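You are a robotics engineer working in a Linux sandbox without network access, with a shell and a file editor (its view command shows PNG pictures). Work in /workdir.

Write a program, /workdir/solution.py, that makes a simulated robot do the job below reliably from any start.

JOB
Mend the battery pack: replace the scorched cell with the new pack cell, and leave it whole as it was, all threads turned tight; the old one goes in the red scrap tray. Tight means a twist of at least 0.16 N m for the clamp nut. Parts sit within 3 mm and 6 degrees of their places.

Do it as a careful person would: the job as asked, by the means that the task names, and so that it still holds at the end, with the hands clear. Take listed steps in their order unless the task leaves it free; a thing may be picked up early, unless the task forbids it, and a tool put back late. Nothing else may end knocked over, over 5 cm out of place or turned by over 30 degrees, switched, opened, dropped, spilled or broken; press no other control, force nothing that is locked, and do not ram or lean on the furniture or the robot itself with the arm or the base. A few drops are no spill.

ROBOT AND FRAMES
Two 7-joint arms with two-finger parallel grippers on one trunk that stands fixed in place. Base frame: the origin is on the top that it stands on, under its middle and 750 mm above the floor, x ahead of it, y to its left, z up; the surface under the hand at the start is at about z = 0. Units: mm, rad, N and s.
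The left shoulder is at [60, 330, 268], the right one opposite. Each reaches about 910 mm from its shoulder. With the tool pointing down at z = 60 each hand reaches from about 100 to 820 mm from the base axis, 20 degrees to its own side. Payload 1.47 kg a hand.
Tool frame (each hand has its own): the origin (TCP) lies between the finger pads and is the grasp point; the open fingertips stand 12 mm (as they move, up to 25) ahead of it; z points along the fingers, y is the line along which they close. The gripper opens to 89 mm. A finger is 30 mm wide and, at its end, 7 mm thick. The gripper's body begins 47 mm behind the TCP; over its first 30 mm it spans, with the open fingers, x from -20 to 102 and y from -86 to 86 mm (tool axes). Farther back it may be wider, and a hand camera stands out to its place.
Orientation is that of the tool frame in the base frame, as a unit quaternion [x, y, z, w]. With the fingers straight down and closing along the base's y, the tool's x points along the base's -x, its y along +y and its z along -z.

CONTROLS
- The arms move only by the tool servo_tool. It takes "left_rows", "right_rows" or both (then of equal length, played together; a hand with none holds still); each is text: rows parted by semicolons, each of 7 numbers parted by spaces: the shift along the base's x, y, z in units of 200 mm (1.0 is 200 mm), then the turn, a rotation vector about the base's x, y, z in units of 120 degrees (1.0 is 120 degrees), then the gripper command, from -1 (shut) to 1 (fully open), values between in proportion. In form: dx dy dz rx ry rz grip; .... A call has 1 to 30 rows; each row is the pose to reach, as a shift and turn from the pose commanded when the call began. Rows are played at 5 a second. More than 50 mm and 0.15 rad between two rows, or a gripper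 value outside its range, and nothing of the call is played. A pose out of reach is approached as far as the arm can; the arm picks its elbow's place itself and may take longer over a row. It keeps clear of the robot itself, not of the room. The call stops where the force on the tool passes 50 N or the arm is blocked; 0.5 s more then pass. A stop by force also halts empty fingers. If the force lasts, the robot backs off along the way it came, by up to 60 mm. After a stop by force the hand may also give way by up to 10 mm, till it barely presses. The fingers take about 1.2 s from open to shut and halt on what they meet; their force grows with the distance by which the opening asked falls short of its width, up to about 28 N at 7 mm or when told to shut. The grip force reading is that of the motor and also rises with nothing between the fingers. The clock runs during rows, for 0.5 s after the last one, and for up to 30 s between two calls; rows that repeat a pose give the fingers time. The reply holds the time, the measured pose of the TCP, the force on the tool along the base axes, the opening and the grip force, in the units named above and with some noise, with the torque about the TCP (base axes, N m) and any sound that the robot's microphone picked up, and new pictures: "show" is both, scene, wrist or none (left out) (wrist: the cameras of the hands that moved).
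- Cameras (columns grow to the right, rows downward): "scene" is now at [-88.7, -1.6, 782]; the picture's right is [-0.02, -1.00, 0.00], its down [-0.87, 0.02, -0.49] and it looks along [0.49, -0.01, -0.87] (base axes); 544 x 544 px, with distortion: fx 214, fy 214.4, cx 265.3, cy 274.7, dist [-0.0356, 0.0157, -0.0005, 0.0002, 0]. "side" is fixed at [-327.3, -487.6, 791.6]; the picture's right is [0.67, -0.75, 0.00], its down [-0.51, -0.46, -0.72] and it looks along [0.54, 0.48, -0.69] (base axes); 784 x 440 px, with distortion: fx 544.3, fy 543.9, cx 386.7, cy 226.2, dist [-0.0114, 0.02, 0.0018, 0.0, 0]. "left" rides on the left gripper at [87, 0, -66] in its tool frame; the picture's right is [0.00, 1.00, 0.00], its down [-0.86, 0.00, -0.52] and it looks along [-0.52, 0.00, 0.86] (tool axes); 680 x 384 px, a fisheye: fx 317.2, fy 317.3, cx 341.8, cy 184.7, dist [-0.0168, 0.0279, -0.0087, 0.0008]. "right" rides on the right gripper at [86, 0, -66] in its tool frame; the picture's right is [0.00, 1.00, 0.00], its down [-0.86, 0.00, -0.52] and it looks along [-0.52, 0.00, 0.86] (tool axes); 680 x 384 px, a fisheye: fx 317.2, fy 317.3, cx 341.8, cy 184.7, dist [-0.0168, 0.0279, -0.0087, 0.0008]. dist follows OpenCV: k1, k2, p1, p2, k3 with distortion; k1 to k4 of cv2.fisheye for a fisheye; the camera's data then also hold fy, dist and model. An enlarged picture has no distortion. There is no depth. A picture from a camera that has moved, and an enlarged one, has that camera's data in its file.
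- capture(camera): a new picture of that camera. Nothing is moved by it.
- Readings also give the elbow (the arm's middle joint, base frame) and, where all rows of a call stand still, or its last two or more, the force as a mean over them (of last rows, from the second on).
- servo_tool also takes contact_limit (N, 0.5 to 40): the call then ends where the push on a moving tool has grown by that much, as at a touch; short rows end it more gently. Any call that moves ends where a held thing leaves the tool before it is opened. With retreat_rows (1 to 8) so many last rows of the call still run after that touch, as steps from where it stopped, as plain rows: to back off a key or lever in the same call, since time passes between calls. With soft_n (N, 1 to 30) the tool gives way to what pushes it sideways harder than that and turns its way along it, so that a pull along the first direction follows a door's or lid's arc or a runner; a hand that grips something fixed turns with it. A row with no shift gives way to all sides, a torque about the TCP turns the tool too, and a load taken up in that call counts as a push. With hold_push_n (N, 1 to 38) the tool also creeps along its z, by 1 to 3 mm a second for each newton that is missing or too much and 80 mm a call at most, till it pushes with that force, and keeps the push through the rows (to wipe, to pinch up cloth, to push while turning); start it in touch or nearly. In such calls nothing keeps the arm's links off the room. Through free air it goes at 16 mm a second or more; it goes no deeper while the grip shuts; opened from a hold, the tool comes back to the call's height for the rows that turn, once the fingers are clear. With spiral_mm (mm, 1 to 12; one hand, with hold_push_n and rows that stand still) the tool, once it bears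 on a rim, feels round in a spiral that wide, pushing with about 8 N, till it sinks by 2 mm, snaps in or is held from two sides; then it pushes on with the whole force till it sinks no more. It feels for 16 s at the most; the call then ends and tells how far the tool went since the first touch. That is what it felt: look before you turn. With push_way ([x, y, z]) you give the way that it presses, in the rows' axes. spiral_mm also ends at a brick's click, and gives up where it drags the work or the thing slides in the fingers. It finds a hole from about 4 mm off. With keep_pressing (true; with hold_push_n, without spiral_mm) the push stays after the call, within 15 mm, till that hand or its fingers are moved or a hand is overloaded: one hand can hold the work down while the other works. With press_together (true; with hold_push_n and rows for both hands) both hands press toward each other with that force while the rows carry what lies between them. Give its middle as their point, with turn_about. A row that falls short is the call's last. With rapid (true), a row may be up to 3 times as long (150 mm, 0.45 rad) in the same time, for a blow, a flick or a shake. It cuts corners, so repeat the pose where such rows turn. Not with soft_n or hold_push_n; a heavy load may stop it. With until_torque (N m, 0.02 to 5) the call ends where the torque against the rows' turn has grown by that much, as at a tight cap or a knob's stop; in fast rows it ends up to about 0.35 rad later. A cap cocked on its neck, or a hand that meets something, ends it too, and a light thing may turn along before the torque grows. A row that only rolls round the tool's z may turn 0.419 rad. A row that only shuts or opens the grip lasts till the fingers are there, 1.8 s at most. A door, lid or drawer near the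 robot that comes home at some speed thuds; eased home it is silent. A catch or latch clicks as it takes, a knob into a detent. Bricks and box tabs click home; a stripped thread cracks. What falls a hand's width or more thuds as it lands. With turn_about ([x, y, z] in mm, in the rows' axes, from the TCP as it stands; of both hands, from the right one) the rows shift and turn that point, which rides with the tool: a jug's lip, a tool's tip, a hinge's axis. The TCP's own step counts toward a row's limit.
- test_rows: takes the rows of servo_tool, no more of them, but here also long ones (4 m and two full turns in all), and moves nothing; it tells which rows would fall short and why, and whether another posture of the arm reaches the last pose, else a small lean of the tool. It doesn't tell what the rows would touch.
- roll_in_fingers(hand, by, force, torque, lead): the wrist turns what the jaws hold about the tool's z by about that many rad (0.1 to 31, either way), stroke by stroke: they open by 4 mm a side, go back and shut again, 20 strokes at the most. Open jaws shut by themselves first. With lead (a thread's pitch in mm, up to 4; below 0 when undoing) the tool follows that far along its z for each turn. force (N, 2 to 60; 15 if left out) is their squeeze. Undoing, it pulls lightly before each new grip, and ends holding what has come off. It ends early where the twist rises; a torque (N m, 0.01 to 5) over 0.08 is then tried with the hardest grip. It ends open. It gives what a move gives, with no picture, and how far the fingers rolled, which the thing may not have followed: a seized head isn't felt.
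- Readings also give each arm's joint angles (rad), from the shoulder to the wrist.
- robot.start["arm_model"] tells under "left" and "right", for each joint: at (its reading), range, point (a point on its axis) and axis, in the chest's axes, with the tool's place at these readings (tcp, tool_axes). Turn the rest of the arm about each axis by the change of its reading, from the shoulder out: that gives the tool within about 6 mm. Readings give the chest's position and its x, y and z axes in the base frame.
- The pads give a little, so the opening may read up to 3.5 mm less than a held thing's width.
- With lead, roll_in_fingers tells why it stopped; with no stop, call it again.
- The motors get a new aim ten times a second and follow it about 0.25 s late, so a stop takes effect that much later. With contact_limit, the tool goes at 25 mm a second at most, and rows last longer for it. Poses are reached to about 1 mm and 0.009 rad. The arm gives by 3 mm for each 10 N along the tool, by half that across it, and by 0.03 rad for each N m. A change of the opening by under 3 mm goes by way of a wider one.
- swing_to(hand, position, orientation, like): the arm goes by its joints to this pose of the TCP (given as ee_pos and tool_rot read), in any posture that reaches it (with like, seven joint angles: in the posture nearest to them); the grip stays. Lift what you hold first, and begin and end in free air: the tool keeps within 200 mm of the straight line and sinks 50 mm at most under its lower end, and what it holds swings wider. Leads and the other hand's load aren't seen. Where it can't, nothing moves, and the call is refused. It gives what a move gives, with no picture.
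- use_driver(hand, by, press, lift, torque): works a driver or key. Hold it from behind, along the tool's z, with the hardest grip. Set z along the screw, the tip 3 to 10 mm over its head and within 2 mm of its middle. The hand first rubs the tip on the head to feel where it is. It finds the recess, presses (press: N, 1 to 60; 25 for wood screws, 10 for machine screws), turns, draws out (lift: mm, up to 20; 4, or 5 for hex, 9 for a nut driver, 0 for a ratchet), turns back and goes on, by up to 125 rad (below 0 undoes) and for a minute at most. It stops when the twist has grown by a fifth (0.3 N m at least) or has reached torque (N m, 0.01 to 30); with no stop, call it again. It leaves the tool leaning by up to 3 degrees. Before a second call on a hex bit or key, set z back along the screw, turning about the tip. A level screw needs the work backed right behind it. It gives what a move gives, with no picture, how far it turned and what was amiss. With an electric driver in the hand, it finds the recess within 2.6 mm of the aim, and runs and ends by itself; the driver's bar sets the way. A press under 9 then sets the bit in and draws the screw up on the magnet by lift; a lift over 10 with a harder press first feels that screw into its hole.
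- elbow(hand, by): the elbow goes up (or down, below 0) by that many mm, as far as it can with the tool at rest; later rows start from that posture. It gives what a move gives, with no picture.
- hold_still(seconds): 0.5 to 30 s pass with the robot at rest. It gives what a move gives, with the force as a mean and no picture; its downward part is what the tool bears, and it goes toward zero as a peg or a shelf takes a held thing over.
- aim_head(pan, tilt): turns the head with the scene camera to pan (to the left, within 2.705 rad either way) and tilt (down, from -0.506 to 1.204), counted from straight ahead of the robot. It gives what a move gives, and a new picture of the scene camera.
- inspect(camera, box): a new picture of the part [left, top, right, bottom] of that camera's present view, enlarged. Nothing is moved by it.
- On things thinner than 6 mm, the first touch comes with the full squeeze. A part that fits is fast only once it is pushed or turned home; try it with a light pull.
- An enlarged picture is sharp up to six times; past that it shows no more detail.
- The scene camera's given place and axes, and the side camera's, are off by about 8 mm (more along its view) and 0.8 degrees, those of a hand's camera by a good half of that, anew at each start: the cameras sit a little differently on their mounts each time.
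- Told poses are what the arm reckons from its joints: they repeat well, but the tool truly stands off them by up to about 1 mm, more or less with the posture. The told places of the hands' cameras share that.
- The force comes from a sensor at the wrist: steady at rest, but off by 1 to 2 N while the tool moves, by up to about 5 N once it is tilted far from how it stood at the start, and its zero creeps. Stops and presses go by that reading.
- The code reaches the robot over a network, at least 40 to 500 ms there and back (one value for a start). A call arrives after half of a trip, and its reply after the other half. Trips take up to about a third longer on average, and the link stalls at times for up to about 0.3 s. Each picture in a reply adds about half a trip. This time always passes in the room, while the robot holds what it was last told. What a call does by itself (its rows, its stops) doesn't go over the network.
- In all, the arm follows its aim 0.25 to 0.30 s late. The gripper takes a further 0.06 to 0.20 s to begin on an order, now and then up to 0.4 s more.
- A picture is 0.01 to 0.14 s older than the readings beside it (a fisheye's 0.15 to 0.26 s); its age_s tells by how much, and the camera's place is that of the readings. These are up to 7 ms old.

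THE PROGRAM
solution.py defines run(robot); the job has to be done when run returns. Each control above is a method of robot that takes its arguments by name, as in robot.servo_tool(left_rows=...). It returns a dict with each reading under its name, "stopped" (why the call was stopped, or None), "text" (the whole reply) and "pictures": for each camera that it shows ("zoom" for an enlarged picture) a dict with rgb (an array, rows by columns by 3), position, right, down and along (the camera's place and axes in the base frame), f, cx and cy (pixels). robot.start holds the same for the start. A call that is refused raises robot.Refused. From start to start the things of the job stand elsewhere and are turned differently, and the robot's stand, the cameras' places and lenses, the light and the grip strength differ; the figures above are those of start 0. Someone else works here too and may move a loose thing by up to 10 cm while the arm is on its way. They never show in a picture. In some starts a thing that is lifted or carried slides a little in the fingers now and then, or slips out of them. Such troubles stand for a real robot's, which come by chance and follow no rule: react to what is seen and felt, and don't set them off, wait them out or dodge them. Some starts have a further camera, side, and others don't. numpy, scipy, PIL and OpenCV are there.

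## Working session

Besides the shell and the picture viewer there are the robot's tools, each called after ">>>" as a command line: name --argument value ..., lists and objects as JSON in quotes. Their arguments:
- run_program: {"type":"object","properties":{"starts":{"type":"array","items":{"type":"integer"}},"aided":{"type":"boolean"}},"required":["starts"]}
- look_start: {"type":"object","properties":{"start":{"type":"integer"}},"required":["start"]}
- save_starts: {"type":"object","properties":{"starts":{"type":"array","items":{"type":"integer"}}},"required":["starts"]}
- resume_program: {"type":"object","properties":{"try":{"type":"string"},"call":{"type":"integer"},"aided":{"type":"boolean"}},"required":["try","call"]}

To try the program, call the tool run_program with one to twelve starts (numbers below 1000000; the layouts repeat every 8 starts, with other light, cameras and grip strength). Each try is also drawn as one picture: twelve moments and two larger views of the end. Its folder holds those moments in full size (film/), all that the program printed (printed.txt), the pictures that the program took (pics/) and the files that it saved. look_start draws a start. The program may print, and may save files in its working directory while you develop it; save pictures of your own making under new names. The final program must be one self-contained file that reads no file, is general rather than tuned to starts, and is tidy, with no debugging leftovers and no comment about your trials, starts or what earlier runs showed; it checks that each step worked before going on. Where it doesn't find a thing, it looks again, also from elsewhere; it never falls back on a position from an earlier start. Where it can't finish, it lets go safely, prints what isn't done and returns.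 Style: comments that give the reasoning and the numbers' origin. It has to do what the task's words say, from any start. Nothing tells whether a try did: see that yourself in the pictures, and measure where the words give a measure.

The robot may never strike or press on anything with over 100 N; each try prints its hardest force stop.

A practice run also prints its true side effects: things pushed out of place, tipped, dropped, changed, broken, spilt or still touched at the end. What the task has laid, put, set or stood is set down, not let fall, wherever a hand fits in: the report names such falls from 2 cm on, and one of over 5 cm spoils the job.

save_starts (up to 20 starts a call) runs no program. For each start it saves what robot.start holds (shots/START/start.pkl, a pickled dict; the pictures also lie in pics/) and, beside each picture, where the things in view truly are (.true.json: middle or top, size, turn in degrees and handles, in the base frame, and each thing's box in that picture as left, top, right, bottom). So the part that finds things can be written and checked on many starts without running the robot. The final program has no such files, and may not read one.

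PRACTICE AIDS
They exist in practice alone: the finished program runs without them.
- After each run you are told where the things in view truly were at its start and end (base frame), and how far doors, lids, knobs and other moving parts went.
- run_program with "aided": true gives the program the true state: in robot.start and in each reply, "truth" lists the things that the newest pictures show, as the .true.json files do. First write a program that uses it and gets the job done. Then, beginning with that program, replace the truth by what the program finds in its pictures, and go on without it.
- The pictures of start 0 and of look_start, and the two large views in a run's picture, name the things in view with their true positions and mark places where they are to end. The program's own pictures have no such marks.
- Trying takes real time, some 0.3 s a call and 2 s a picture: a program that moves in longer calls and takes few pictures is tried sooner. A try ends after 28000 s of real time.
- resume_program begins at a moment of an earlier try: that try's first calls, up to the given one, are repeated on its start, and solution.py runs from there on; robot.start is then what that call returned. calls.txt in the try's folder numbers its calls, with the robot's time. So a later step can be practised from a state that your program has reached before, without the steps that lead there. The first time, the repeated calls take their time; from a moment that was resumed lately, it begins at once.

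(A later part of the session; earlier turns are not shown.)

```bash
cd /workdir && awk '$1>=505 && $1<=602' runs/074_start128/log.txt | cut -c1-230 | grep -v -e capture -e inspect
```

```text
505 t994 screw_on/stroke r [131.3 -21.1 135. ] f [-1.8 -3.6 3.4] tq 0.02 w 26.0 g 28.0 q [ 0.1 -0.9 1.1 2.6 0.9 1.2 2. ]  
506 t1000 screw_on/stroke r [131.7 -20.9 134.4] f [-3.9 -3.5 3. ] tq 0.03 w 26.0 g 27.5 q [ 0.1 -0.9 1.1 2.6 0.9 1.2 2. ]  
507 t1001 screw_on/let_go_of/set_opening r [131.4 -20.9 134.3] f [-0.9 0.5 0. ] tq 0.01 w 33.6 g 0.1 q [ 0.1 -0.9 1.1 2.6 0.9 1.2 2. ]  
508 t1002 screw_on/let_go_of r [132. -20. 159.7] f [-0.9 0.7 0.1] tq 0.0 w 33.6 g 0.1 q [ 0.1 -1. 1.1 2.6 0.8 1.3 2. ]  
508 t1002 ROUTE [132. -20. 160. -76. 0.] [128. 12. 178. 10. 0.] [125. 44. 197. 96. 0.]
508 t1002 ROUTE [132. -20. 160. -76. 0.] [128. 12. 178. 10. 0.] [125. 44. 197. 96. 0.]
509 t1009 screw_on/see_pack/locate/lookouts/travel r [125.3 43.3 196.4] f [-0.9 0.6 0. ] tq 0.02 w 55.6 g 0.1 q [ 0.6 -0.4 0.8 2.4 0.3 1. -0.5]  
511 t1009 SIGHT lid [124.6 44. 107. 95.8 0. ] 0.81 0.79 0.83 0.75 
511 t1009 ROUTE [125. 44. 197. 96. 0.] [128. 12. 181. 96. 0.] [131. -20. 165. 96. 0.]
512 t1012 screw_on/top_of/new/touch/travel r [131.3 -19.9 164.3] f [-0.8 0.6 0. ] tq 0.01 w 55.6 g 0.0 q [ 0.7 -0.6 0.7 2.6 0.4 1. -0.7]  
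513 t1013 screw_on/top_of/new/touch/set_opening r [131.3 -19.8 164.3] f [-0.8 0.8 0. ] tq 0.01 w 0.0 g 22.2 q [ 0.7 -0.6 0.7 2.6 0.4 1. -0.7]  
514 t1015 screw_on/top_of/new/touch/settle r [131.7 -20.2 159.9] f [-0.7 0.2 -0.1] tq 0.01 w 0.0 g 22.9 q [ 0.7 -0.6 0.7 2.7 0.4 1. -0.7]  
515 t1016 screw_on/top_of/new/touch/settle r [130.5 -19. 159.8] f [-0.8 0.5 0.3] tq 0.01 w 0.0 g 22.7 q [ 0.6 -0.5 0.7 2.6 0.4 1. -0.7]  
516 t1020 screw_on/top_of/new/touch/feel r [131.1 -19.4 146.7] f [-0.7 -0.2 0.3] tq 0.01 w 0.0 g 22.6 q [ 0.6 -0.5 0.7 2.7 0.4 0.9 -0.7] stopped in row 16 (right hand): the force on the tool changed by as much as was asked; the co
517 t1021 screw_on/top_of/new/touch r [130.5 -19.2 165.3] f [-0.5 0.6 -0.1] tq 0.0 w 0.0 g 23.0 q [ 0.7 -0.6 0.7 2.6 0.4 1. -0.7]  
517 t1021 TOUCH right nut 121.7
517 t1021 ## Done: screwing on the right nut
517 t1021 ROUTE [131. -20. 165. 96. 0.] [ 245. -258. 157. 96. 0.] [ 239. -497. 157. 96. 0.]
517 t1021 ROUTE [131. -20. 165. 96. 0.] [ 245. -258. 157. 96. 0.] [ 239. -497. 157. 96. 0.]
518 t1026 screw_on/fetch/pick_up/locate/lookouts/travel r [ 239.2 -496.3 105. ] f [-0.3 0.5 0.2] tq 0.01 w 46.1 g 0.0 q [-0.1 -0.8 -0.7 2.9 -0.6 0.9 -2. ]  
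520 t1026 SIGHT left nut [ 239.4 -496.9 15. 0. 0. ] 0.83 0.83 0.83 0.83 
521 t1026 screw_on/fetch/pick_up/plan_grip/gets_to/leads_to/reaches test_rows every row is in reach
522 t1028 screw_on/fetch/pick_up/travel r [ 239. -496.9 61.6] f [-0.7 0.4 -0.3] tq 0.01 w 40.0 g 0.0 q [-0.1 -0.6 -0.8 3. -0.7 0.7 -1.9]  
524 t1028 SIGHT left nut [ 239.3 -496.7 15. 0. 0. ] 0.83 0.83 0.83 0.83 
525 t1030 screw_on/fetch/pick_up/take/reach_down/travel r [ 239. -496.6 51.2] f [-0.8 0.5 -0.5] tq 0.02 w 40.0 g 0.1 q [-0.1 -0.5 -0.8 3. -0.7 0.6 -1.9]  
526 t1032 screw_on/fetch/pick_up/take/reach_down/settle r [ 239. -496.6 51.2] f [-0.9 0.4 -0.5] tq 0.01 w 40.0 g 0.1 q [-0.1 -0.5 -0.8 3. -0.7 0.6 -1.9]  
527 t1034 screw_on/fetch/pick_up/take/reach_down/feel r [ 239.3 -496.7 26.3] f [-1.3 0.5 -0.2] tq 0.01 w 40.0 g 0.1 q [-0.1 -0.4 -0.9 3. -0.7 0.5 -1.9]  
528 t1035 screw_on/fetch/pick_up/take/grasp/set_opening r [ 239.2 -496.7 26.3] f [-0.8 0.5 -0.2] tq 0.01 w 26.0 g 27.9 q [-0.1 -0.4 -0.9 3. -0.7 0.5 -1.9]  
529 t1037 screw_on/fetch/pick_up/take/lift_load/lift_out r [ 239.4 -496.8 28.5] f [-0.9 0.6 -0.4] tq 0.01 w 26.0 g 27.7 q [-0.1 -0.4 -0.9 3. -0.7 0.5 -1.9]  
530 t1038 screw_on/fetch/pick_up/take/lift_load/lift_out r [ 239. -496.7 31.5] f [-0.8 0.5 -0.4] tq 0.01 w 26.0 g 28.3 q [-0.1 -0.4 -0.9 3. -0.7 0.5 -1.9]  
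531 t1040 screw_on/fetch/pick_up/take/lift_load/lift_out r [ 238.9 -496.8 61.3] f [-0.9 0.6 -0.2] tq 0.01 w 26.0 g 28.2 q [-0.1 -0.6 -0.8 3. -0.7 0.7 -1.9]  
531 t1040 ROUTE [ 239. -497. 155. 90. 0.] [ 269. -315. 155. 95. 0.] [118. 108. 160. 100. 0.]
532 t1046 screw_on/start_thread/bring_over/travel r [120.1 99.8 160.3] f [-1. 0.7 -0.2] tq 0.02 w 26.0 g 27.4 q [ 0.7 -0. 0.7 2.3 0. 0.9 -0.4]  
532 t1046 ## Trying again: the right arm did not get where it was sent
533 t1047 back_off/lift_load/lift_out r [120.4 99.5 162. ] f [-1. 0.7 0.3] tq 0.02 w 26.0 g 28.6 q [ 0.7 -0. 0.7 2.3 0. 0.9 -0.3]  
534 t1049 back_off/lift_load/lift_out r [120.6 99.2 163. ] f [-0.7 0.6 -0. ] tq 0.02 w 26.0 g 28.0 q [ 0.7 -0.1 0.7 2.3 0. 0.9 -0.4]  
535 t1050 back_off/lift_load/lift_out r [120.6 99.1 163. ] f [-0.6 0.5 -0.3] tq 0.02 w 26.0 g 27.9 q [ 0.7 -0.1 0.7 2.3 0. 0.9 -0.4]  
535 t1050 ROUTE [121. 99. 206. 100. -0.] [180. -37. 206. 50. -0.] [ 300. -294. 206. 0. 0.]
536 t1050 back_off/park/parking_place/<genexpr>/leads_to/reaches test_rows right hand would fall short: row 1 (row 1: the arm would meet the other arm; short by 43.0 mm and 0.0 rad; ano
536 t1050 ROUTE [121. 99. 206. 100. -0.] [180. -37. 206. 65. -0.] [ 300. -294. 206. 30. 0.]
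537 t1050 back_off/park/parking_place/<genexpr>/leads_to/reaches test_rows right hand would fall short: row 1 (row 1: the arm would meet the other arm; short by 43.0 mm and 0.0 rad; ano
537 t1050 ROUTE [121. 99. 164. 100. -0.] [ 210. -218. 164. 125. -0.] [ 300. -294. 164. 150. 0.]
538 t1050 back_off/park/parking_place/<genexpr>/leads_to/reaches test_rows every row is in reach
538 t1050 ROUTE [121. 99. 164. 100. -0.] [ 210. -218. 164. 125. -0.] [ 300. -294. 164. 150. 0.]
539 t1055 back_off/park/set_down/travel r [ 299.2 -293.5 61.6] f [-0.9 0.6 -0.1] tq 0.01 w 24.8 g 27.8 q [ 0.5 -0.5 -0.5 3. -0.4 0.6 -2.2]  
540 t1056 back_off/park/set_down r [ 299.7 -293.6 51.6] f [-0.6 0.6 -0.7] tq 0.01 w 24.8 g 27.8 q [ 0.5 -0.5 -0.5 3. -0.4 0.6 -2.2]  
541 t1060 back_off/park/set_down/feel r [ 300.2 -293.7 25.3] f [-1.2 0.5 0.5] tq 0.01 w 24.8 g 27.7 q [ 0.5 -0.3 -0.5 3. -0.4 0.4 -2.2] stopped in row 16 (right hand): the force on the tool changed by as much as was asked; the com
542 t1061 back_off/park/set_down/release/set_opening r [ 300.1 -293.7 25.3] f [-1.2 0.8 -0.2] tq 0.01 w 34.0 g 0.0 q [ 0.5 -0.3 -0.5 3. -0.4 0.4 -2.2]  
543 t1063 back_off/park/set_down r [ 300. -293.5 55.1] f [-0.3 0.9 0.1] tq 0.01 w 34.0 g 0.1 q [ 0.5 -0.5 -0.5 3. -0.4 0.6 -2.2]  
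543 t1063 ROUTE [ 300. -294. 185. 150. 0.] [ 122. -185. 185. 123. 0.] [125. 44. 197. 96. 0.]
543 t1063 ROUTE [ 300. -294. 185. 150. 0.] [ 122. -185. 185. 123. 0.] [125. 44. 197. 96. 0.]
544 t1068 back_off/see_pack/locate/lookouts/travel r [123.9 44.2 197.3] f [-0.5 1.4 -0.5] tq 0.02 w 56.0 g 0.1 q [ 0.4 -0.5 1. 2.4 0.4 1.1 -0.6]  
546 t1068 SIGHT lid [124.7 43.8 107. 95.8 0. ] 0.84 0.82 0.84 0.75 
546 t1068 ROUTE [125. 44. 199. 96. 0.] [ 122. -185. 199. 111. 0.] [ 300. -294. 199. 126. 0.]
546 t1068 ROUTE [125. 44. 199. 96. 0.] [ 122. -185. 199. 111. 0.] [ 300. -294. 199. 126. 0.]
547 t1073 screw_on/fetch/pick_up/locate/lookouts/travel r [ 299.5 -293.1 126.2] f [-1.1 0.9 0. ] tq 0.0 w 46.1 g 0.0 q [ 0.4 -0.7 -0.3 2.9 -0.3 0.9 -1.8]  
549 t1073 SIGHT left nut [ 300.5 -293.8 15. 180. -0. ] 0.92 0.92 0.92 0.92 
550 t1073 screw_on/fetch/pick_up/plan_grip/gets_to/leads_to/reaches test_rows every row is in reach
551 t1075 screw_on/fetch/pick_up/travel r [ 299.8 -294.1 61. ] f [ 0. 0.7 -0.9] tq 0.01 w 40.5 g 0.1 q [ 0.5 -0.5 -0.4 3. -0.4 0.6 -2. ]  
553 t1075 SIGHT left nut [ 300.4 -293.9 15. 180. -0. ] 1.00 1.00 1.00 1.00 
554 t1077 screw_on/fetch/pick_up/take/reach_down/travel r [ 300.2 -294.1 51.3] f [-0.8 0.7 -0.2] tq 0.01 w 40.5 g 0.0 q [ 0.5 -0.4 -0.4 3. -0.4 0.5 -2. ]  
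555 t1079 screw_on/fetch/pick_up/take/reach_down/settle r [ 300.4 -294.1 51.4] f [-0.7 0.8 -0.3] tq 0.01 w 40.5 g 0.1 q [ 0.5 -0.4 -0.4 3. -0.4 0.5 -2. ]  
556 t1081 screw_on/fetch/pick_up/take/reach_down/feel r [ 300.1 -293.8 25.9] f [-0.7 0.6 -0.4] tq 0.01 w 40.5 g 0.1 q [ 0.5 -0.3 -0.5 3. -0.3 0.4 -2. ]  
557 t1082 screw_on/fetch/pick_up/take/grasp/set_opening r [ 300.2 -293.8 25.9] f [-0.7 0.9 -0.1] tq 0.0 w 26.0 g 27.5 q [ 0.5 -0.3 -0.5 3. -0.4 0.4 -2. ]  
558 t1084 screw_on/fetch/pick_up/take/lift_load/lift_out r [ 300.3 -293.8 28.1] f [-0.8 0.9 -0.3] tq 0.01 w 26.0 g 28.2 q [ 0.5 -0.3 -0.4 3. -0.4 0.4 -2. ]  
559 t1085 screw_on/fetch/pick_up/take/lift_load/lift_out r [ 300.1 -293.9 30.8] f [-0.6 0.9 -0.2] tq 0.01 w 26.0 g 27.8 q [ 0.5 -0.3 -0.4 3. -0.4 0.4 -2. ]  
560 t1088 screw_on/fetch/pick_up/take/lift_load/lift_out r [ 299.9 -293.9 61.6] f [-1. 0.9 -0.2] tq 0.01 w 26.0 g 27.6 q [ 0.5 -0.5 -0.4 3. -0.4 0.6 -2. ]  
560 t1088 ROUTE [ 300. -294. 165. 135. 0.] [ 209. -213. 165. 118. 0.] [118. 108. 165. 100. 0.]
561 t1092 screw_on/start_thread/bring_over/travel r [120.5 98.8 164.8] f [-0.9 0.9 0.3] tq 0.02 w 26.0 g 27.6 q [ 0.7 -0.1 0.8 2.3 0.1 0.9 -0.4]  
561 t1092 ## Trying again: the right arm did not get where it was sent
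562 t1093 back_off/lift_load/lift_out r [121. 98.3 164.8] f [-0.7 0.5 0. ] tq 0.01 w 26.0 g 28.8 q [ 0.7 -0.1 0.8 2.3 0.1 0.9 -0.4]  
563 t1094 back_off/lift_load/lift_out r [121. 98.3 164.8] f [-0.7 0.4 0.2] tq 0.01 w 26.0 g 27.8 q [ 0.7 -0.1 0.8 2.3 0.1 0.9 -0.4]  
564 t1095 back_off/lift_load/lift_out r [121. 98.3 164.8] f [-0.7 0.7 0.2] tq 0.01 w 26.0 g 27.7 q [ 0.7 -0.1 0.8 2.3 0.1 0.9 -0.4]  
564 t1095 ROUTE [121. 98. 206. 101. -0.] [181. -38. 206. 50. -0.] [ 300. -294. 206. 0. 0.]
565 t1095 back_off/park/parking_place/<genexpr>/leads_to/reaches test_rows right hand would fall short: row 1 (row 1: the arm would meet the other arm; short by 41.0 mm and 0.0 rad; ano
565 t1095 ROUTE [121. 98. 206. 101. -0.] [181. -38. 206. 65. -0.] [ 300. -294. 206. 30. 0.]
566 t1095 back_off/park/parking_place/<genexpr>/leads_to/reaches test_rows right hand would fall short: row 1 (row 1: the arm would meet the other arm; short by 41.0 mm and 0.0 rad; ano
566 t1095 ROUTE [121. 98. 165. 101. -0.] [ 210. -218. 164. 125. -0.] [ 300. -294. 164. 150. 0.]
567 t1095 back_off/park/parking_place/<genexpr>/leads_to/reaches test_rows every row is in reach
567 t1095 ROUTE [121. 98. 165. 101. -0.] [ 210. -218. 164. 125. -0.] [ 300. -294. 164. 150. 0.]
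568 t1101 back_off/park/set_down/travel r [ 298.7 -293.3 61.2] f [-0.6 0.4 -0.3] tq 0.0 w 26.0 g 28.4 q [ 0.5 -0.5 -0.5 3. -0.4 0.6 -2.2]  
569 t1102 back_off/park/set_down r [ 298.7 -293.7 51.2] f [-0.9 0.5 -0.3] tq 0.0 w 26.0 g 27.8 q [ 0.5 -0.5 -0.5 3. -0.4 0.6 -2.2]  
570 t1106 back_off/park/set_down/feel r [ 299.5 -293.8 25.9] f [-0.6 1.1 0.3] tq 0.01 w 26.0 g 27.8 q [ 0.5 -0.3 -0.5 3. -0.4 0.4 -2.2] stopped in row 15 (right hand): the force on the tool changed by as much as was asked; the com
571 t1107 back_off/park/set_down/release/set_opening r [ 299.5 -293.8 25.9] f [-0.6 0.6 -0.7] tq 0.01 w 33.6 g 0.1 q [ 0.5 -0.3 -0.5 3. -0.4 0.4 -2.2]  
572 t1108 back_off/park/set_down r [ 299.3 -294. 56.1] f [-0.6 0.9 0.1] tq 0.0 w 33.6 g 0.2 q [ 0.5 -0.5 -0.5 3. -0.4 0.6 -2.2]  
572 t1108 ROUTE [ 300. -294. 184. 150. -0.] [ 122. -185. 184. 123. -0.] [125. 44. 197. 96. 0.]
572 t1108 ROUTE [ 300. -294. 184. 150. -0.] [ 122. -185. 184. 123. -0.] [125. 44. 197. 96. 0.]
573 t1113 back_off/see_pack/locate/lookouts/travel r [124. 43.9 197.5] f [-1. 1.3 -0.3] tq 0.01 w 55.6 g 0.1 q [ 0.4 -0.5 0.9 2.4 0.4 1.1 -0.6]  
575 t1113 SIGHT lid [124.8 43.9 107. 95.8 0. ] 0.82 0.84 0.84 0.79 
575 t1113 ROUTE [125. 44. 197. 96. 0.] [ 92. -125. 192. 111. 0.] [ 300. -294. 192. 126. 0.]
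575 t1113 ROUTE [125. 44. 197. 96. 0.] [ 92. -125. 192. 111. 0.] [ 300. -294. 192. 126. 0.]
576 t1118 screw_on/fetch/pick_up/locate/lookouts/travel r [ 298.9 -293.7 124.6] f [-1. 1. -0.4] tq 0.01 w 45.6 g 0.0 q [ 0.4 -0.7 -0.3 2.9 -0.2 0.9 -1.9]  
578 t1118 SIGHT left nut [ 300.1 -294.1 15. 180. -0. ] 0.88 0.92 0.88 0.92 
579 t1118 screw_on/fetch/pick_up/plan_grip/gets_to/leads_to/reaches test_rows every row is in reach
580 t1121 screw_on/fetch/pick_up/travel r [ 299.6 -293.9 61.2] f [-0.1 0.9 -0.3] tq 0.03 w 39.6 g 0.1 q [ 0.4 -0.5 -0.4 3. -0.3 0.6 -2. ]  
582 t1121 SIGHT left nut [ 299.9 -294. 15. 180. -0. ] 0.96 0.96 0.96 0.96 
583 t1123 screw_on/fetch/pick_up/take/reach_down/travel r [ 299.6 -293.7 51.6] f [-0.7 0.8 -0.3] tq 0.01 w 39.6 g 0.0 q [ 0.4 -0.4 -0.4 3. -0.3 0.5 -2. ]  
584 t1124 screw_on/fetch/pick_up/take/reach_down/settle r [ 299.7 -293.7 51.7] f [-0.6 0.7 -0.1] tq 0.01 w 39.6 g 0.1 q [ 0.4 -0.4 -0.4 3. -0.3 0.5 -2. ]  
585 t1126 screw_on/fetch/pick_up/take/reach_down/feel r [ 299.5 -293.8 26.5] f [-0.8 1. -0.1] tq 0.0 w 39.6 g 0.1 q [ 0.5 -0.3 -0.4 3. -0.3 0.4 -2. ]  
586 t1128 screw_on/fetch/pick_up/take/grasp/set_opening r [ 299.5 -293.8 26.5] f [-0.9 0.9 -0.2] tq 0.01 w 25.2 g 28.3 q [ 0.5 -0.3 -0.4 3. -0.3 0.4 -2. ]  
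587 t1129 screw_on/fetch/pick_up/take/lift_load/lift_out r [ 299.6 -293.6 28.7] f [-0.8 0.7 -0.3] tq 0.02 w 25.2 g 27.7 q [ 0.4 -0.3 -0.4 3. -0.3 0.4 -2. ]  
588 t1131 screw_on/fetch/pick_up/take/lift_load/lift_out r [ 299.2 -293.8 31.1] f [-0.5 0.8 -0.3] tq 0.01 w 25.2 g 27.8 q [ 0.4 -0.3 -0.4 3. -0.3 0.4 -2. ]  
589 t1133 screw_on/fetch/pick_up/take/lift_load/lift_out r [ 299.4 -293.8 61.3] f [-1.1 0.5 -0. ] tq 0.01 w 25.2 g 28.2 q [ 0.4 -0.5 -0.4 3. -0.3 0.6 -2. ]  
589 t1133 ROUTE [ 300. -294. 164. 135. 0.] [ 209. -213. 164. 118. 0.] [118. 108. 164. 100. 0.]
590 t1137 screw_on/start_thread/bring_over/travel r [121.1 98.1 164. ] f [-0.7 0.6 0. ] tq 0.02 w 25.2 g 27.6 q [ 0.6 -0.1 0.8 2.3 0.1 0.9 -0.4]  
590 t1137 ## Trying again: the right arm did not get where it was sent
591 t1139 back_off/lift_load/lift_out r [121.4 97.7 166.1] f [-0.6 0.7 -0.3] tq 0.0 w 25.2 g 27.7 q [ 0.6 -0.1 0.8 2.3 0.1 0.9 -0.4]  
592 t1140 back_off/lift_load/lift_out r [121.5 97.8 168.8] f [-0.8 0.8 -0.3] tq 0.0 w 25.2 g 27.7 q [ 0.6 -0.1 0.8 2.3 0.1 0.9 -0.4]  
593 t1141 back_off/lift_load/lift_out r [121.4 97.5 169.6] f [-0.9 0.3 0.2] tq 0.01 w 25.2 g 27.4 q [ 0.6 -0.1 0.8 2.3 0.1 0.9 -0.4]  
593 t1141 ROUTE [121. 98. 206. 101. 0.] [ 271. -218. 206. 51. 0.] [ 300. -294. 206. 0. 0.]
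594 t1141 back_off/park/parking_place/<genexpr>/leads_to/reaches test_rows every row is in reach
594 t1141 ROUTE [121. 98. 206. 101. 0.] [ 271. -218. 206. 51. 0.] [ 300. -294. 206. 0. 0.]
595 t1143 back_off/park/set_down/travel r [121.3 97.5 169.5] f [-0.7 0.3 0. ] tq 0.02 w 25.2 g 28.1 q [ 0.6 -0.1 0.8 2.3 0.1 0.9 -0.4]  
595 t1143 ## Trying again: the right arm did not get where it was sent
596 t1144 back_off/lift_load/lift_out r [121.3 97.5 169.5] f [-0.6 0.5 -0. ] tq 0.01 w 25.2 g 28.1 q [ 0.6 -0.1 0.8 2.3 0.1 0.9 -0.4]  
597 t1145 back_off/lift_load/lift_out r [121.3 97.5 169.5] f [-0.7 0.6 -0.2] tq 0.01 w 25.2 g 27.8 q [ 0.6 -0.1 0.8 2.3 0.1 0.9 -0.4]  
598 t1146 back_off/lift_load/lift_out r [121.3 97.5 169.5] f [-0.7 0.7 0. ] tq 0.02 w 25.2 g 27.4 q [ 0.6 -0.1 0.8 2.3 0.1 0.9 -0.4]  
598 t1146 ROUTE [121. 98. 206. 101. 0.] [ 271. -218. 206. 51. 0.] [ 300. -294. 206. 0. 0.]
599 t1146 back_off/park/parking_place/<genexpr>/leads_to/reaches test_rows every row is in reach
599 t1146 ROUTE [121. 98. 206. 101. 0.] [ 271. -218. 206. 51. 0.] [ 300. -294. 206. 0. 0.]
600 t1148 back_off/park/set_down/travel r [121.3 97.5 169.5] f [-0.3 0.1 -0.2] tq 0.02 w 25.2 g 28.0 q [ 0.6 -0.1 0.8 2.3 0.1 0.9 -0.4]  
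600 t1148 ## Trying again: the right arm did not get where it was sent
601 t1149 back_off/lift_load/lift_out r [121.3 97.5 169.5] f [-0.6 0.5 -0.3] tq 0.02 w 25.2 g 27.3 q [ 0.6 -0.1 0.8 2.3 0.1 0.9 -0.4]  
602 t1150 back_off/lift_load/lift_out r [121.3 97.5 169.5] f [-0.5 0.5 -0.3] tq 0.02 w 25.2 g 27.8 q [ 0.6 -0.1 0.8 2.3 0.1 0.9 -0.4]  
```

```bash
cd /workdir && awk '$1>=308 && $1<=360' runs/074_start132/log.txt | cut -c1-260 | grep -v -e capture -e inspect
```

```text
309 t675 SIGHT pressure pad [ 361. -330.6 8. 90.4 0. ] 1.00 1.00 1.00 0.90 
310 t675 install/fetch/pick_up/plan_grip/gets_to/leads_to/reaches test_rows every row is in reach
311 t678 install/fetch/pick_up/travel r [ 360.5 -331.1 60.9] f [0.2 0.4 0.2] tq -0.01 w 39.6 g 0.0 q [ 0.5 -0.3 -0.5 2.8 -0.3 0.5 -1.4]  
313 t678 SIGHT pressure pad [ 361. -330.2 8. 90.4 0. ] 0.98 0.98 0.99 0.89 
314 t681 install/fetch/pick_up/take/reach_down/travel r [ 360.4 -331.1 52. ] f [0.2 0.2 0.4] tq -0.02 w 39.6 g 0.2 q [ 0.5 -0.2 -0.6 2.8 -0.2 0.5 -1.4]  
315 t682 install/fetch/pick_up/take/reach_down/settle r [ 360.4 -331.1 52.1] f [0.1 0.2 0.3] tq -0.02 w 39.6 g 0.1 q [ 0.5 -0.2 -0.6 2.8 -0.2 0.5 -1.4]  
316 t684 install/fetch/pick_up/take/reach_down/settle r [ 360.8 -329.6 50.6] f [0. 0.3 0.4] tq -0.01 w 39.6 g 0.1 q [ 0.5 -0.2 -0.6 2.8 -0.2 0.5 -1.4]  
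317 t686 install/fetch/pick_up/take/reach_down/feel r [ 360.9 -329.4 25.6] f [-0.1 -0.1 0.2] tq -0.02 w 39.6 g 0.1 q [ 0.5 -0.1 -0.6 2.9 -0.1 0.4 -1.5]  
318 t688 install/fetch/pick_up/take/grasp/set_opening r [ 361. -329.5 25.9] f [0.3 0.2 0.8] tq -0.01 w 26.1 g 28.3 q [ 0.5 -0.1 -0.6 2.9 -0.1 0.4 -1.5]  
319 t689 install/fetch/pick_up/take/lift_load/lift_out r [ 361.1 -329.6 27.4] f [-0.1 0.3 0. ] tq -0.02 w 26.1 g 27.9 q [ 0.5 -0.1 -0.6 2.8 -0.1 0.4 -1.5]  
320 t691 install/fetch/pick_up/take/lift_load/lift_out r [ 360.9 -329.6 30.2] f [ 0. 0.2 -0. ] tq -0.01 w 26.1 g 27.1 q [ 0.5 -0.1 -0.6 2.8 -0.2 0.4 -1.5]  
321 t693 install/fetch/pick_up/take/lift_load/lift_out r [ 361. -330. 60.2] f [-0.1 0.3 0.1] tq -0.02 w 26.1 g 27.6 q [ 0.5 -0.2 -0.5 2.8 -0.2 0.5 -1.4]  
321 t693 ROUTE [ 361. -330. 206. 90. 0.] [ 249. -263. 206. 86. 0.] [137. 44. 206. 81. 0.]
322 t699 install/insert/bring_over/travel r [136.2 44.8 159.5] f [-0.1 -0.2 0. ] tq -0.01 w 26.1 g 28.1 q [ 0.7 -0.2 0.6 2.5 0.2 0.9 -0.2]  
324 t699 HOLD pressure pad [-0.7 0.2 16.7] [-0.1 0. ] 0.82 0.84 0.68 0.47 0.68 
324 t699 PRIOR pressure pad 
325 t701 install/insert/bring_over/settle r [136.4 44.8 147.7] f [-0.1 0.4 -0.2] tq -0.01 w 26.1 g 27.6 q [ 0.7 -0.2 0.6 2.5 0.2 0.9 -0.2]  
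326 t702 install/insert/bring_over/settle r [136.5 44.5 148.8] f [-0.1 0.3 -0. ] tq -0.01 w 26.1 g 28.3 q [ 0.7 -0.2 0.6 2.5 0.2 0.9 -0.2]  
327 t708 install/insert/feel r [136.5 44.4 109.4] f [-0.3 0.2 0.9] tq -0.02 w 26.1 g 28.0 q [ 0.7 -0.1 0.7 2.5 0.1 0.7 -0.1] stopped in row 23 (right hand): the force on the tool changed by as much as was asked; the commanded pose now 
328 t709 install/insert/feel r [137.1 44.7 109.3] f [-0.2 0. 0.6] tq -0.01 w 26.1 g 28.0 q [ 0.7 -0.1 0.7 2.5 0.1 0.7 -0.1] stopped in row 3 (right hand): the force on the tool changed by as much as was asked; the commanded pose now l 
329 t726 install/insert/press r [133.5 42.5 109.2] f [ 0.4 -0.5 6.8] tq -0.14 w 26.1 g 28.0 q [ 0.7 -0.1 0.7 2.5 0.1 0.7 -0.1]  ['the right tool went since the first touch: [-3.6, -2.3, -0.1]']
330 t728 install/insert/feel r [133.5 42.4 109.2] f [-0.3 -0.3 1.1] tq -0.02 w 26.1 g 27.4 q [ 0.7 -0.1 0.7 2.5 0.1 0.7 -0.1] stopped in row 2 (right hand): the force on the tool changed by as much as was asked; the commanded pose now l 
331 t740 install/insert/press r [136.2 33.7 109.3] f [-0.6 -0.6 6.9] tq -0.13 w 26.1 g 28.7 q [ 0.7 -0.2 0.7 2.6 0.1 0.7 -0.2]  ['the right tool went since the first touch: [2.0, -8.9, 0.0]']
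332 t741 install/insert/feel r [135.9 33.2 109.2] f [-1.2 2.3 0.8] tq -0.08 w 26.1 g 28.0 q [ 0.7 -0.2 0.7 2.6 0.2 0.7 -0.2] stopped in row 4 (right hand): the force on the tool changed by as much as was asked; the commanded pose now l 
333 t759 install/insert/press r [137.1 27.5 109. ] f [ 0.5 -0.4 6.9] tq -0.06 w 26.1 g 27.7 q [ 0.7 -0.2 0.7 2.6 0.2 0.7 -0.2]  ['the right tool went since the first touch: [0.8, -5.9, 0.0]']
334 t760 install/insert/feel r [137.2 27.6 109.2] f [-0.2 -2.8 3.2] tq -0.06 w 26.1 g 27.6 q [ 0.7 -0.2 0.7 2.6 0.2 0.7 -0.2] stopped in row 3 (right hand): the force on the tool changed by as much as was asked; the commanded pose now l 
335 t772 install/insert/press r [143.6 21.3 108.8] f [-0.1 -1. 6.5] tq 0.06 w 26.1 g 28.4 q [ 0.7 -0.2 0.6 2.6 0.2 0.7 -0.3]  ['the right tool went since the first touch: [6.4, -6.2, -0.2]']
336 t774 install/insert/feel r [143.5 21. 108.8] f [-0.5 1.3 0.5] tq 0.02 w 26.1 g 28.5 q [ 0.7 -0.2 0.6 2.6 0.2 0.7 -0.3] stopped in row 3 (right hand): the force on the tool changed by as much as was asked; the commanded pose now l 
337 t791 install/insert/press r [143.3 16.9 109. ] f [0.2 0.2 6.8] tq -0.03 w 26.1 g 28.1 q [ 0.7 -0.2 0.6 2.6 0.2 0.7 -0.4]  ['the right tool went since the first touch: [-0.1, -4.3, 0.0]']
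338 t792 install/insert/feel r [143.5 16.8 109.1] f [0.9 2.9 0. ] tq -0.04 w 26.1 g 28.4 q [ 0.7 -0.2 0.6 2.6 0.2 0.7 -0.4] stopped in row 3 (right hand): the force on the tool changed by as much as was asked; the commanded pose now l 
339 t810 install/insert/press r [147.7 12.3 108.9] f [-0.3 -0.2 6.5] tq -0.02 w 26.1 g 27.5 q [ 0.7 -0.2 0.6 2.6 0.2 0.7 -0.5]  ['the right tool went since the first touch: [4.1, -4.6, 0.0]']
340 t811 install/insert/feel r [147.2 11.8 109. ] f [1.5 0.8 0.4] tq 0.07 w 26.1 g 27.6 q [ 0.7 -0.2 0.6 2.6 0.2 0.7 -0.5] stopped in row 3 (right hand): the force on the tool changed by as much as was asked; the commanded pose now l 
341 t825 install/insert/press r [149.5 2.6 108.7] f [0.5 0.5 6.3] tq 0.01 w 26.1 g 28.0 q [ 0.7 -0.2 0.6 2.6 0.2 0.7 -0.5]  ['the right tool went since the first touch: [1.8, -9.8, 0.0]']
341 t825 ## Trying again: the pressure pad does not go in
342 t827 back_off/lift_load/lift_out r [148.9 1.9 109. ] f [3.3 5.6 3. ] tq 0.11 w 26.1 g 28.2 q [ 0.7 -0.3 0.6 2.6 0.2 0.7 -0.5]  
343 t828 back_off/lift_load/lift_out r [147.7 0.4 109.5] f [ 2.6 3.6 -0.5] tq 0.01 w 26.1 g 28.5 q [ 0.8 -0.3 0.6 2.6 0.2 0.7 -0.5]  
344 t831 back_off/lift_load/lift_out r [149. 1.1 154. ] f [-0.4 0.2 -0.4] tq -0.03 w 26.1 g 28.2 q [ 0.8 -0.4 0.5 2.6 0.2 0.9 -0.5]  
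344 t831 ROUTE [150. 3. 156. 94. -1.] [ 195. -206. 156. 2. -0.] [ 300. -295. 156. -90. 0.]
345 t831 back_off/park/parking_place/<genexpr>/leads_to/reaches test_rows every row is in reach
345 t831 ROUTE [150. 3. 156. 94. -1.] [ 195. -206. 156. 2. -0.] [ 300. -295. 156. -90. 0.]
346 t838 back_off/park/set_down/travel r [ 300. -296.4 59.3] f [ 0.1 0.2 -0.2] tq -0.02 w 26.1 g 27.8 q [-0.3 -0.5 0.6 3. 0.5 0.6 1.3]  
347 t839 back_off/park/set_down/travel r [ 299.5 -296.5 59.2] f [-0.3 0. -0.4] tq -0.01 w 26.1 g 27.4 q [-0.3 -0.5 0.6 3. 0.5 0.6 1.3]  
349 t839 HOLD pressure pad [-0.6 -0.1 19.1] [0.1 0. ] 0.77 0.88 0.86 0.48 0.70 
349 t839 PRIOR pressure pad 
350 t841 back_off/park/set_down r [ 298.8 -296.6 50.9] f [-0.5 0. -0.6] tq -0.02 w 26.1 g 28.3 q [-0.4 -0.5 0.7 3. 0.5 0.6 1.3]  
351 t845 back_off/park/set_down/feel r [ 300.3 -295.1 28.3] f [-0.3 0.4 0.5] tq -0.01 w 26.1 g 27.8 q [-0.4 -0.3 0.7 3. 0.5 0.4 1.4] stopped in row 14 (right hand): the force on the tool changed by as much as was asked; the commanded pose now 
352 t846 back_off/park/set_down/release/set_opening r [ 300.3 -295.1 28.3] f [-0.3 0. 0. ] tq -0.03 w 33.9 g 0.0 q [-0.4 -0.3 0.7 3. 0.5 0.4 1.4]  
353 t848 back_off/park/set_down r [ 299.7 -294.9 58.6] f [ 0. -0.1 0.1] tq -0.02 w 33.9 g 0.0 q [-0.3 -0.5 0.6 3. 0.5 0.6 1.4]  
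353 t848 ROUTE [ 300. -295. 153. -90. -0.] [ 128. -126. 153. -5. -0.] [136. 43. 171. 81. 0.]
353 t848 ROUTE [ 300. -295. 153. -90. -0.] [ 128. -126. 153. -5. -0.] [136. 43. 171. 81. 0.]
354 t855 back_off/see_pack/locate/lookouts/travel r [136.2 43.8 171. ] f [-0.1 0.1 0.1] tq -0.02 w 38.1 g 0.1 q [ 0.6 -0.3 0.7 2.4 0.3 0.9 -0.2]  
356 t855 SIGHT bus bar [147.5 -2.4 81. 94.3 0. ] 0.74 0.74 0.73 
356 t855 ROUTE [136. 43. 171. 81. 0.] [142. 21. 171. 88. 0.] [148. -2. 171. 94. 0.]
357 t858 back_off/see_pack/locate/travel r [146.7 -2.1 171.1] f [-0.2 -0.5 -0. ] tq -0.03 w 38.1 g 0.0 q [ 0.7 -0.5 0.6 2.6 0.3 1. -0.6]  
359 t858 SIGHT bus bar [147.6 -2.2 81. 94.3 0. ] 0.93 0.93 0.93 0.93 
359 t858 ROUTE [148. -2. 171. 94. 0.] [ 134. -148. 155. 2. 0.] [ 300. -294. 155. -90. 0.]
359 t858 ROUTE [148. -2. 171. 94. 0.] [ 134. -148. 155. 2. 0.] [ 300. -294. 155. -90. 0.]
360 t866 install/fetch/pick_up/locate/lookouts/travel r [ 299.9 -294. 99.7] f [-0.3 -0.3 0. ] tq -0.03 w 45.9 g 0.1 q [-0.4 -0.7 0.7 3. 0.6 0.9 1.3]  
```

```bash
cd /workdir && grep -h " l \[" runs/074_start128/log.txt | awk '$1>=262' | tail -n 12 | cut -c1-200; echo; for d in runs/07[1-4]*; do grep -h " l \[ *2[78][0-9]\.[0-9]* 47" $d/log.txt | sed 's/.* q //' | tr '\n' ' ' ; echo $d; done | cut -c1-250 | tail -n 22; echo; for d in runs/07[3-4]*; do grep -h " r \[ *2[78][0-9]\.[0-9]* -47" $d/log.txt | sed 's/.* q //' | tr '\n' ' ' ; echo $d; done | cut -c1-250
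```

```text
275 t562 install/insert/new/touch/settle l [126.7 31.8 113.1] f [-0.8 -0.1 0.6] tq 0.0 w 0.0 g 22.0 q [ 0.9 -0.4 0.5 2.8 0.3 0.8 -0.3]  
276 t566 install/insert/new/touch/feel l [127.1 32. 99.1] f [-0.8 -0.1 1.2] tq -0.01 w 0.0 g 21.9 q [ 0.9 -0.4 0.5 2.8 0.3 0.7 -0.3] stopped in row 16 (left hand): the force on the tool changed by as 
277 t567 install/insert/new/touch l [127.1 31.8 117.9] f [-0.8 -0.4 0.4] tq -0.01 w 0.0 g 21.5 q [ 0.9 -0.4 0.5 2.8 0.3 0.8 -0.3]  
278 t569 install/see_pack/locate/lookouts/travel l [125.8 44.4 154.2] f [-0.9 0.3 0.7] tq -0.01 w 53.6 g 0.1 q [ 0.9 -0.6 0.4 2.7 0.3 1. -0.4]  
281 t574 install/fetch/pick_up/locate/lookouts/use/travel l [279.4 478.4 399.9] f [-0.9 0.1 0.6] tq 0.0 w 59.6 g 0.1 q [ 0. -0.7 -0.3 2.1 -0.2 1.7 -0.3]  
409 t780 install/fetch/turn_over l [247.5 150.8 475.1] f [-0.9 -0.1 0.9] tq -0.01 w 39.6 g 0.1 q [ 1.1 -0.6 -0.2 1.8 -0.1 1.9 -2.2]  
410 t781 install/fetch/turn_over l [237.5 129.3 474.6] f [-0.8 -0.1 1.1] tq -0.01 w 39.6 g 0.1 q [ 1.2 -0.6 -0.2 1.8 -0.1 1.9 -2.5]  
411 t786 install/fetch/turn_over/feel l [237.9 130.1 418.8] f [-0.8 -0.2 1. ] tq -0.01 w 39.6 g 0.1 q [ 1.2 -0.7 -0.2 2. -0.1 1.7 -2.5]  
412 t788 install/fetch/turn_over/set_opening l [238. 129.6 418.9] f [-0.7 0.5 1.2] tq 0.01 w 9.9 g 27.9 q [ 1.2 -0.7 -0.2 2. -0.1 1.7 -2.5]  
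414 t795 install/fetch/turn_over l [237.7 129.3 418.8] f [-1. 0.1 1.1] tq -0.02 w 9.9 g 27.8 q [ 0.3 -0.7 0.3 2. 0.2 1.8 0.2]  
417 t799 install/fetch/turn_over/set_opening l [237.8 129.3 418.7] f [-1. 0.1 1. ] tq -0.01 w 39.6 g 0.0 q [ 0.3 -0.7 0.3 2. 0.2 1.8 0.2]  
418 t803 install/fetch/turn_over l [278.6 478.4 399. ] f [-0.9 0.1 0.7] tq -0.01 w 59.6 g 0.1 q [ 0. -0.8 -0.4 2.1 -0.2 1.7 -0.3]  

runs/072_start120
runs/072_start121
runs/072_start122
runs/072_start123
[ 0.3 -0.8 -0.5 2.1 -0.3 1.8 -0.1]   [ 0.1 -0.8 -0.4 2.1 -0.3 1.7 -0.2]   runs/073_start118
[ 0.3 -0.8 -0.5 2.1 -0.4 1.8 -0.1]   runs/073_start119
[ 0.3 -0.8 -0.5 2.1 -0.3 1.8 -0.1]   [ 0.2 -0.8 -0.4 2.1 -0.3 1.8 -0.2]   runs/073_start120
[ 0.3 -0.8 -0.5 2.1 -0.3 1.8 -0.1]   [ 0.3 -0.8 -0.5 2.1 -0.4 1.8 -0.1]   [ 0.6 -0.9 -0.6 2.1 -0.5 1.9 0.1]   [ 0.6 -1. -0.6 2.1 -0.5 1.9 0.1]   [ 0.7 -1. -0.6 2.1 -0.5 1.9 0.1]   runs/073_start121
[ 0.3 -0.8 -0.5 2.1 -0.3 1.8 -0.1]   [ 0.8 -1.1 -0.6 2.1 -0.6 2. 0.3]  ['stops so far: 1, the hardest at 50 N'] runs/073_start122
[ 0.3 -0.8 -0.5 2.1 -0.4 1.8 -0.1]   [ 0.4 -0.9 -0.5 2.1 -0.4 1.8 -0.1]   [ 0.2 -0.8 -0.4 2.1 -0.3 1.8 -0.2]   [-0. -0.7 -0.3 2.1 -0.2 1.7 -0.3]   [-0. -0.7 -0.3 2.1 -0.2 1.7 -0.3]   [-0.1 -0.7 -0.3 2.1 -0.2 1.7 -0.3]   runs/073_start123
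[ 0.3 -0.8 -0.5 2.1 -0.3 1.8 -0.1]   [ 0.2 -0.8 -0.4 2.1 -0.3 1.8 -0.2]   runs/073_start124
[ 0.3 -0.8 -0.5 2.1 -0.3 1.8 -0.1]   [ 0.5 -0.9 -0.5 2.1 -0.4 1.8 -0. ]   runs/073_start125
[ 0.3 -0.8 -0.5 2.1 -0.3 1.8 -0.1]   [ 0.2 -0.8 -0.4 2.1 -0.3 1.8 -0.2]   runs/074_start126
[ 0.3 -0.8 -0.5 2.1 -0.4 1.8 -0.1]   [ 0.6 -1. -0.6 2.1 -0.5 1.9 0.1]   [ 0.7 -1. -0.6 2.1 -0.5 1.9 0.2]   [ 0.6 -1. -0.6 2.1 -0.5 1.9 0.1]   [ 0.4 -0.9 -0.5 2.1 -0.4 1.8 -0.1]   [ 0.4 -0.8 -0.5 2.1 -0.4 1.8 -0.1]   runs/074_start127
[ 0.3 -0.8 -0.5 2.1 -0.3 1.8 -0.1]   [ 0. -0.7 -0.3 2.1 -0.2 1.7 -0.3]   [ 0. -0.8 -0.4 2.1 -0.2 1.7 -0.3]   runs/074_start128
[ 0.3 -0.8 -0.5 2.1 -0.3 1.8 -0.1]   [ 0.3 -0.8 -0.5 2.1 -0.4 1.8 -0.1]   runs/074_start129
[ 0.3 -0.8 -0.5 2.1 -0.3 1.8 -0.1]   [ 0.2 -0.8 -0.4 2.1 -0.3 1.8 -0.2]   runs/074_start130
[ 0.3 -0.8 -0.5 2.1 -0.4 1.8 -0.1]   [ 0.2 -0.8 -0.4 2.1 -0.3 1.8 -0.2]   runs/074_start131
[ 0.3 -0.8 -0.5 2.1 -0.3 1.8 -0.1]   [ 0.3 -0.8 -0.5 2.1 -0.3 1.8 -0.1]   runs/074_start132
[ 0.3 -0.8 -0.5 2.1 -0.3 1.8 -0.1]   [ 0.2 -0.8 -0.4 2.1 -0.3 1.8 -0.2]   runs/074_start133
[ 0.3 -0.8 -0.5 2.1 -0.3 1.8 -0.1]   [ 0.1 -0.8 -0.4 2.1 -0.3 1.8 -0.2]   [ 0.1 -0.8 -0.4 2.1 -0.3 1.7 -0.2]   runs/074_start134
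[ 0.3 -0.8 -0.5 2.1 -0.4 1.8 -0.1]   [ 0.4 -0.9 -0.5 2.1 -0.4 1.8 -0.1]   runs/074_start135

[ 0.4 -0.8 -0.5 2.1 -0.4 1.8 -0.1]   [ 0. -0.7 -0.3 2.1 -0.2 1.7 -0.3]   [ 0. -0.7 -0.3 2.1 -0.2 1.7 -0.3]   runs/073_start118
[ 0.3 -0.8 -0.5 2.1 -0.4 1.8 -0.1]   [ 0.3 -0.8 -0.5 2.1 -0.4 1.8 -0.1]   [ 0.3 -0.8 -0.5 2.1 -0.4 1.8 -0.1]   runs/073_start119
[ 0.4 -0.8 -0.5 2.1 -0.4 1.8 -0.1]   [ 0. -0.4 -0.7 2.9 -0.5 0.6 -1.8]   [ 0.1 -0.4 -0.8 2.9 -0.5 0.6 -1.8]   [ 0.1 -0.2 -0.8 2.9 -0.5 0.4 -1.8] stopped in row 15 (right hand): the force on the tool changed by as much as was asked; the commanded pose
[ 0.4 -0.9 -0.5 2.1 -0.4 1.8 -0.1]   [ 0.3 -0.8 -0.5 2.1 -0.3 1.8 -0.1]   [ 0.3 -0.8 -0.5 2.1 -0.4 1.8 -0.1]   [ 0.3 -0.8 -0.5 2.1 -0.4 1.8 -0.1]   [ 0.2 -0.8 -0.4 2.1 -0.3 1.8 -0.2]   [ 0.2 -0.8 -0.4 2.1 -0.3 1.8 -0.2]   [-0. -0.7 -0.3 2.1 -0.2 1.7 
[ 0.3 -0.8 -0.5 2.1 -0.4 1.8 -0.1]   [-0. -0.7 -0.3 2.1 -0.2 1.7 -0.3]  ['stops so far: 1, the hardest at 50 N'] [ 0.1 -0.8 -0.4 2.1 -0.3 1.8 -0.2]  ['stops so far: 1, the hardest at 50 N'] [ 0.5 -0.9 -0.5 2.1 -0.4 1.9 0. ]  ['stops so far: 1, the ha
[ 0.3 -0.8 -0.5 2.1 -0.4 1.8 -0.1]   [ 0.2 -0.8 -0.4 2.1 -0.3 1.8 -0.2]   [ 0.1 -0.8 -0.4 2.1 -0.3 1.7 -0.2]   [-0. -0.7 -0.3 2.1 -0.2 1.7 -0.3]   [-0. -0.7 -0.3 2.1 -0.2 1.7 -0.3]   [-0.1 -0.7 -0.3 2.1 -0.2 1.7 -0.3]   runs/073_start123
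[ 0.4 -0.9 -0.5 2.1 -0.4 1.8 -0.1]   [ 0.3 -0.8 -0.5 2.1 -0.3 1.8 -0.1]   [ 1. -1.2 -0.6 2. -0.7 2.1 0.4]   runs/073_start124
[ 0.3 -0.8 -0.5 2.1 -0.4 1.8 -0.1]   [-0.1 -0.7 -0.3 2.1 -0.2 1.7 -0.3]   [-0.1 -0.7 -0.3 2.1 -0.2 1.7 -0.3]   [-0.2 -0.7 -0.2 2.1 -0.1 1.7 -0.4]   [-0.2 -0.7 -0.2 2.1 -0.1 1.7 -0.4]   runs/073_start125
[ 0.4 -0.8 -0.5 2.1 -0.4 1.8 -0.1]   [ 0. -0.7 -0.3 2.1 -0.2 1.7 -0.3]   [ 0.3 -0.8 -0.5 2.1 -0.4 1.8 -0.1]   runs/074_start126
[ 0.3 -0.8 -0.5 2.1 -0.4 1.8 -0.1]   [ 0.1 -0.8 -0.4 2.1 -0.3 1.7 -0.2]   [ 0.3 -0.8 -0.5 2.1 -0.3 1.8 -0.1]   [ 0.1 -0.8 -0.4 2.1 -0.3 1.7 -0.3]   [ 0. -0.7 -0.3 2.1 -0.2 1.7 -0.3]   [-0.1 -0.7 -0.3 2.1 -0.2 1.7 -0.3]   [-0.1 -0.7 -0.3 2.1 -0.2 1.7 
[ 0.4 -0.9 -0.5 2.1 -0.4 1.8 -0.1]   [-0. -0.7 -0.3 2.1 -0.2 1.7 -0.3]   [ 0. -0.7 -0.3 2.1 -0.2 1.7 -0.3]   runs/074_start128
[ 0.4 -0.9 -0.5 2.1 -0.4 1.8 -0.1]   [ 0.3 -0.8 -0.5 2.1 -0.3 1.8 -0.1]   [ 0.4 -0.9 -0.5 2.1 -0.4 1.8 -0.1]   runs/074_start129
[ 0.3 -0.8 -0.5 2.1 -0.4 1.8 -0.1]   [ 0.2 -0.8 -0.4 2.1 -0.3 1.8 -0.2]   [ 0.4 -0.9 -0.5 2.1 -0.4 1.8 -0.1]   runs/074_start130
[ 0.3 -0.8 -0.5 2.1 -0.4 1.8 -0.1]   [ 0.2 -0.8 -0.4 2.1 -0.3 1.8 -0.2]   [ 0.6 -1. -0.6 2.1 -0.5 1.9 0.1]   runs/074_start131
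[ 0.4 -0.9 -0.5 2.1 -0.4 1.8 -0.1]   [ 0.1 -0.8 -0.4 2.1 -0.3 1.8 -0.2]   [ 0.4 -0.9 -0.5 2.1 -0.4 1.8 -0. ]   runs/074_start132
[ 0.3 -0.8 -0.5 2.1 -0.4 1.8 -0.1]   [-0. -0.7 -0.3 2.1 -0.2 1.7 -0.3]   [ 0.3 -0.8 -0.5 2.1 -0.4 1.8 -0.1]   runs/074_start133
[ 0.4 -0.9 -0.5 2.1 -0.4 1.8 -0.1]   [ 0. -0.7 -0.4 2.1 -0.2 1.7 -0.3]   [ 0.3 -0.8 -0.5 2.1 -0.4 1.8 -0.1]   runs/074_start134
[ 0.3 -0.8 -0.5 2.1 -0.4 1.8 -0.1]   [ 0.2 -0.8 -0.4 2.1 -0.3 1.8 -0.2]   [ 0.5 -0.9 -0.5 2.1 -0.4 1.8 -0. ]   runs/074_start135
```

```bash
cd /workdir && grep -H "insert/press" runs/0[4-7]*/log.txt | sed 's/\/log.txt//; s/install.insert.press//; s/ f \[.*touch:/ /' | cut -c1-120 | head -70
```

```text
runs/041_start67:274 t633  l [106. -27.1 141.5]  [-0.3, -0.4, -2.1]']
runs/041_start67:276 t652  l [106.8 -27.8 140.4]  [0.5, -0.9, -1.2]']
runs/041_start67:278 t669  l [108.1 -22.9 92.8]  [1.3, 5.1, -47.4]']
runs/041_start67:369 t842  r [106.2 -9. 115.7]  [-0.3, -2.9, -29.0]']
runs/046_start70:305 t626  r [130. 45.3 101.9]  [0.2, -0.7, -41.8]']
runs/046_start71:389 t708  r [123. 16.5 115. ]  [-0.1, -2.3, -29.2]']
runs/046_start77:307 t589  r [141.2 36.1 100.4]  [-0.4, -0.9, -41.7]']
runs/046_start77:362 t685  r [140. 31.6 114.5]  [-1.7, -5.1, -0.1]']
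runs/047_start77:739 t1092  r [140.8 35.4 123.2]  [-0.8, -2.6, -21.0]']
runs/053_start80:405 t962  r [125.4 40.1 122. ]  [0.1, -0.6, -19.4]']
runs/053_start81:282 t552  l [134. 28. 93.]  [0.3, 3.2, -10.1]']
runs/053_start83:359 t775  r [107.9 -6.9 115. ]  [-0.8, -1.6, -28.3]']
runs/053_start85:377 t808  r [141.4 35.6 115.1]  [0.5, -2.3, -29.0]']
runs/061_start76:1050 t1888  r [135.7 45.3 115.2]  [-0.6, -3.9, -28.9]']
runs/062_start73:133 t630  r [131.2 44.1 123.1]  [0.1, -0.8, -20.1]']
runs/067_start87:368 t736  r [125.3 14.3 115.2]  [-0.8, -2.2, -29.1]']
runs/067_start88:354 t726  r [125.3 35.7 115.5]  [3.0, -9.9, 0.4]']
runs/071_start111:315 t605  r [119. 4.3 102.7]  [-6.0, -8.3, 1.5]']
runs/071_start112:267 t579  l [126.1 30.7 92.1]  [-1.9, 1.3, -50.8]']
runs/071_start112:384 t790  r [126. 41.5 123.6]  [0.8, 0.1, 0.0]']
runs/071_start113:359 t693  r [124.1 42. 115.4]  [-5.6, -3.4, -0.1]']
runs/071_start115:359 t777  r [107.9 -10.7 115. ]  [-0.4, -0.4, -27.2]']
runs/073_start124:467 t870  r [134.1 45.8 101. ]  [-1.7, -2.3, -43.1]']
runs/074_start126:483 t812  r [128.9 32.8 115.1]  [-2.1, -8.7, -0.1]']
runs/074_start131:313 t607  r [110.7 -13.4 101.1]  [2.5, -2.5, 0.0]']
runs/074_start132:300 t662  r [135.7 42.5 103.6]  [-1.3, -4.4, -0.3]']
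runs/074_start132:329 t726  r [133.5 42.5 109.2]  [-3.6, -2.3, -0.1]']
runs/074_start132:331 t740  r [136.2 33.7 109.3]  [2.0, -8.9, 0.0]']
runs/074_start132:333 t759  r [137.1 27.5 109. ]  [0.8, -5.9, 0.0]']
runs/074_start132:335 t772  r [143.6 21.3 108.8]  [6.4, -6.2, -0.2]']
runs/074_start132:337 t791  r [143.3 16.9 109. ]  [-0.1, -4.3, 0.0]']
runs/074_start132:339 t810  r [147.7 12.3 108.9]  [4.1, -4.6, 0.0]']
runs/074_start132:341 t825  r [149.5 2.6 108.7]  [1.8, -9.8, 0.0]']
runs/074_start133:304 t694  r [140.7 34.4 101.1]  [-0.7, -1.0, -42.0]']
runs/074_start133:358 t798  r [141.1 34.2 115.3]  [-1.8, -3.9, -29.1]']
```

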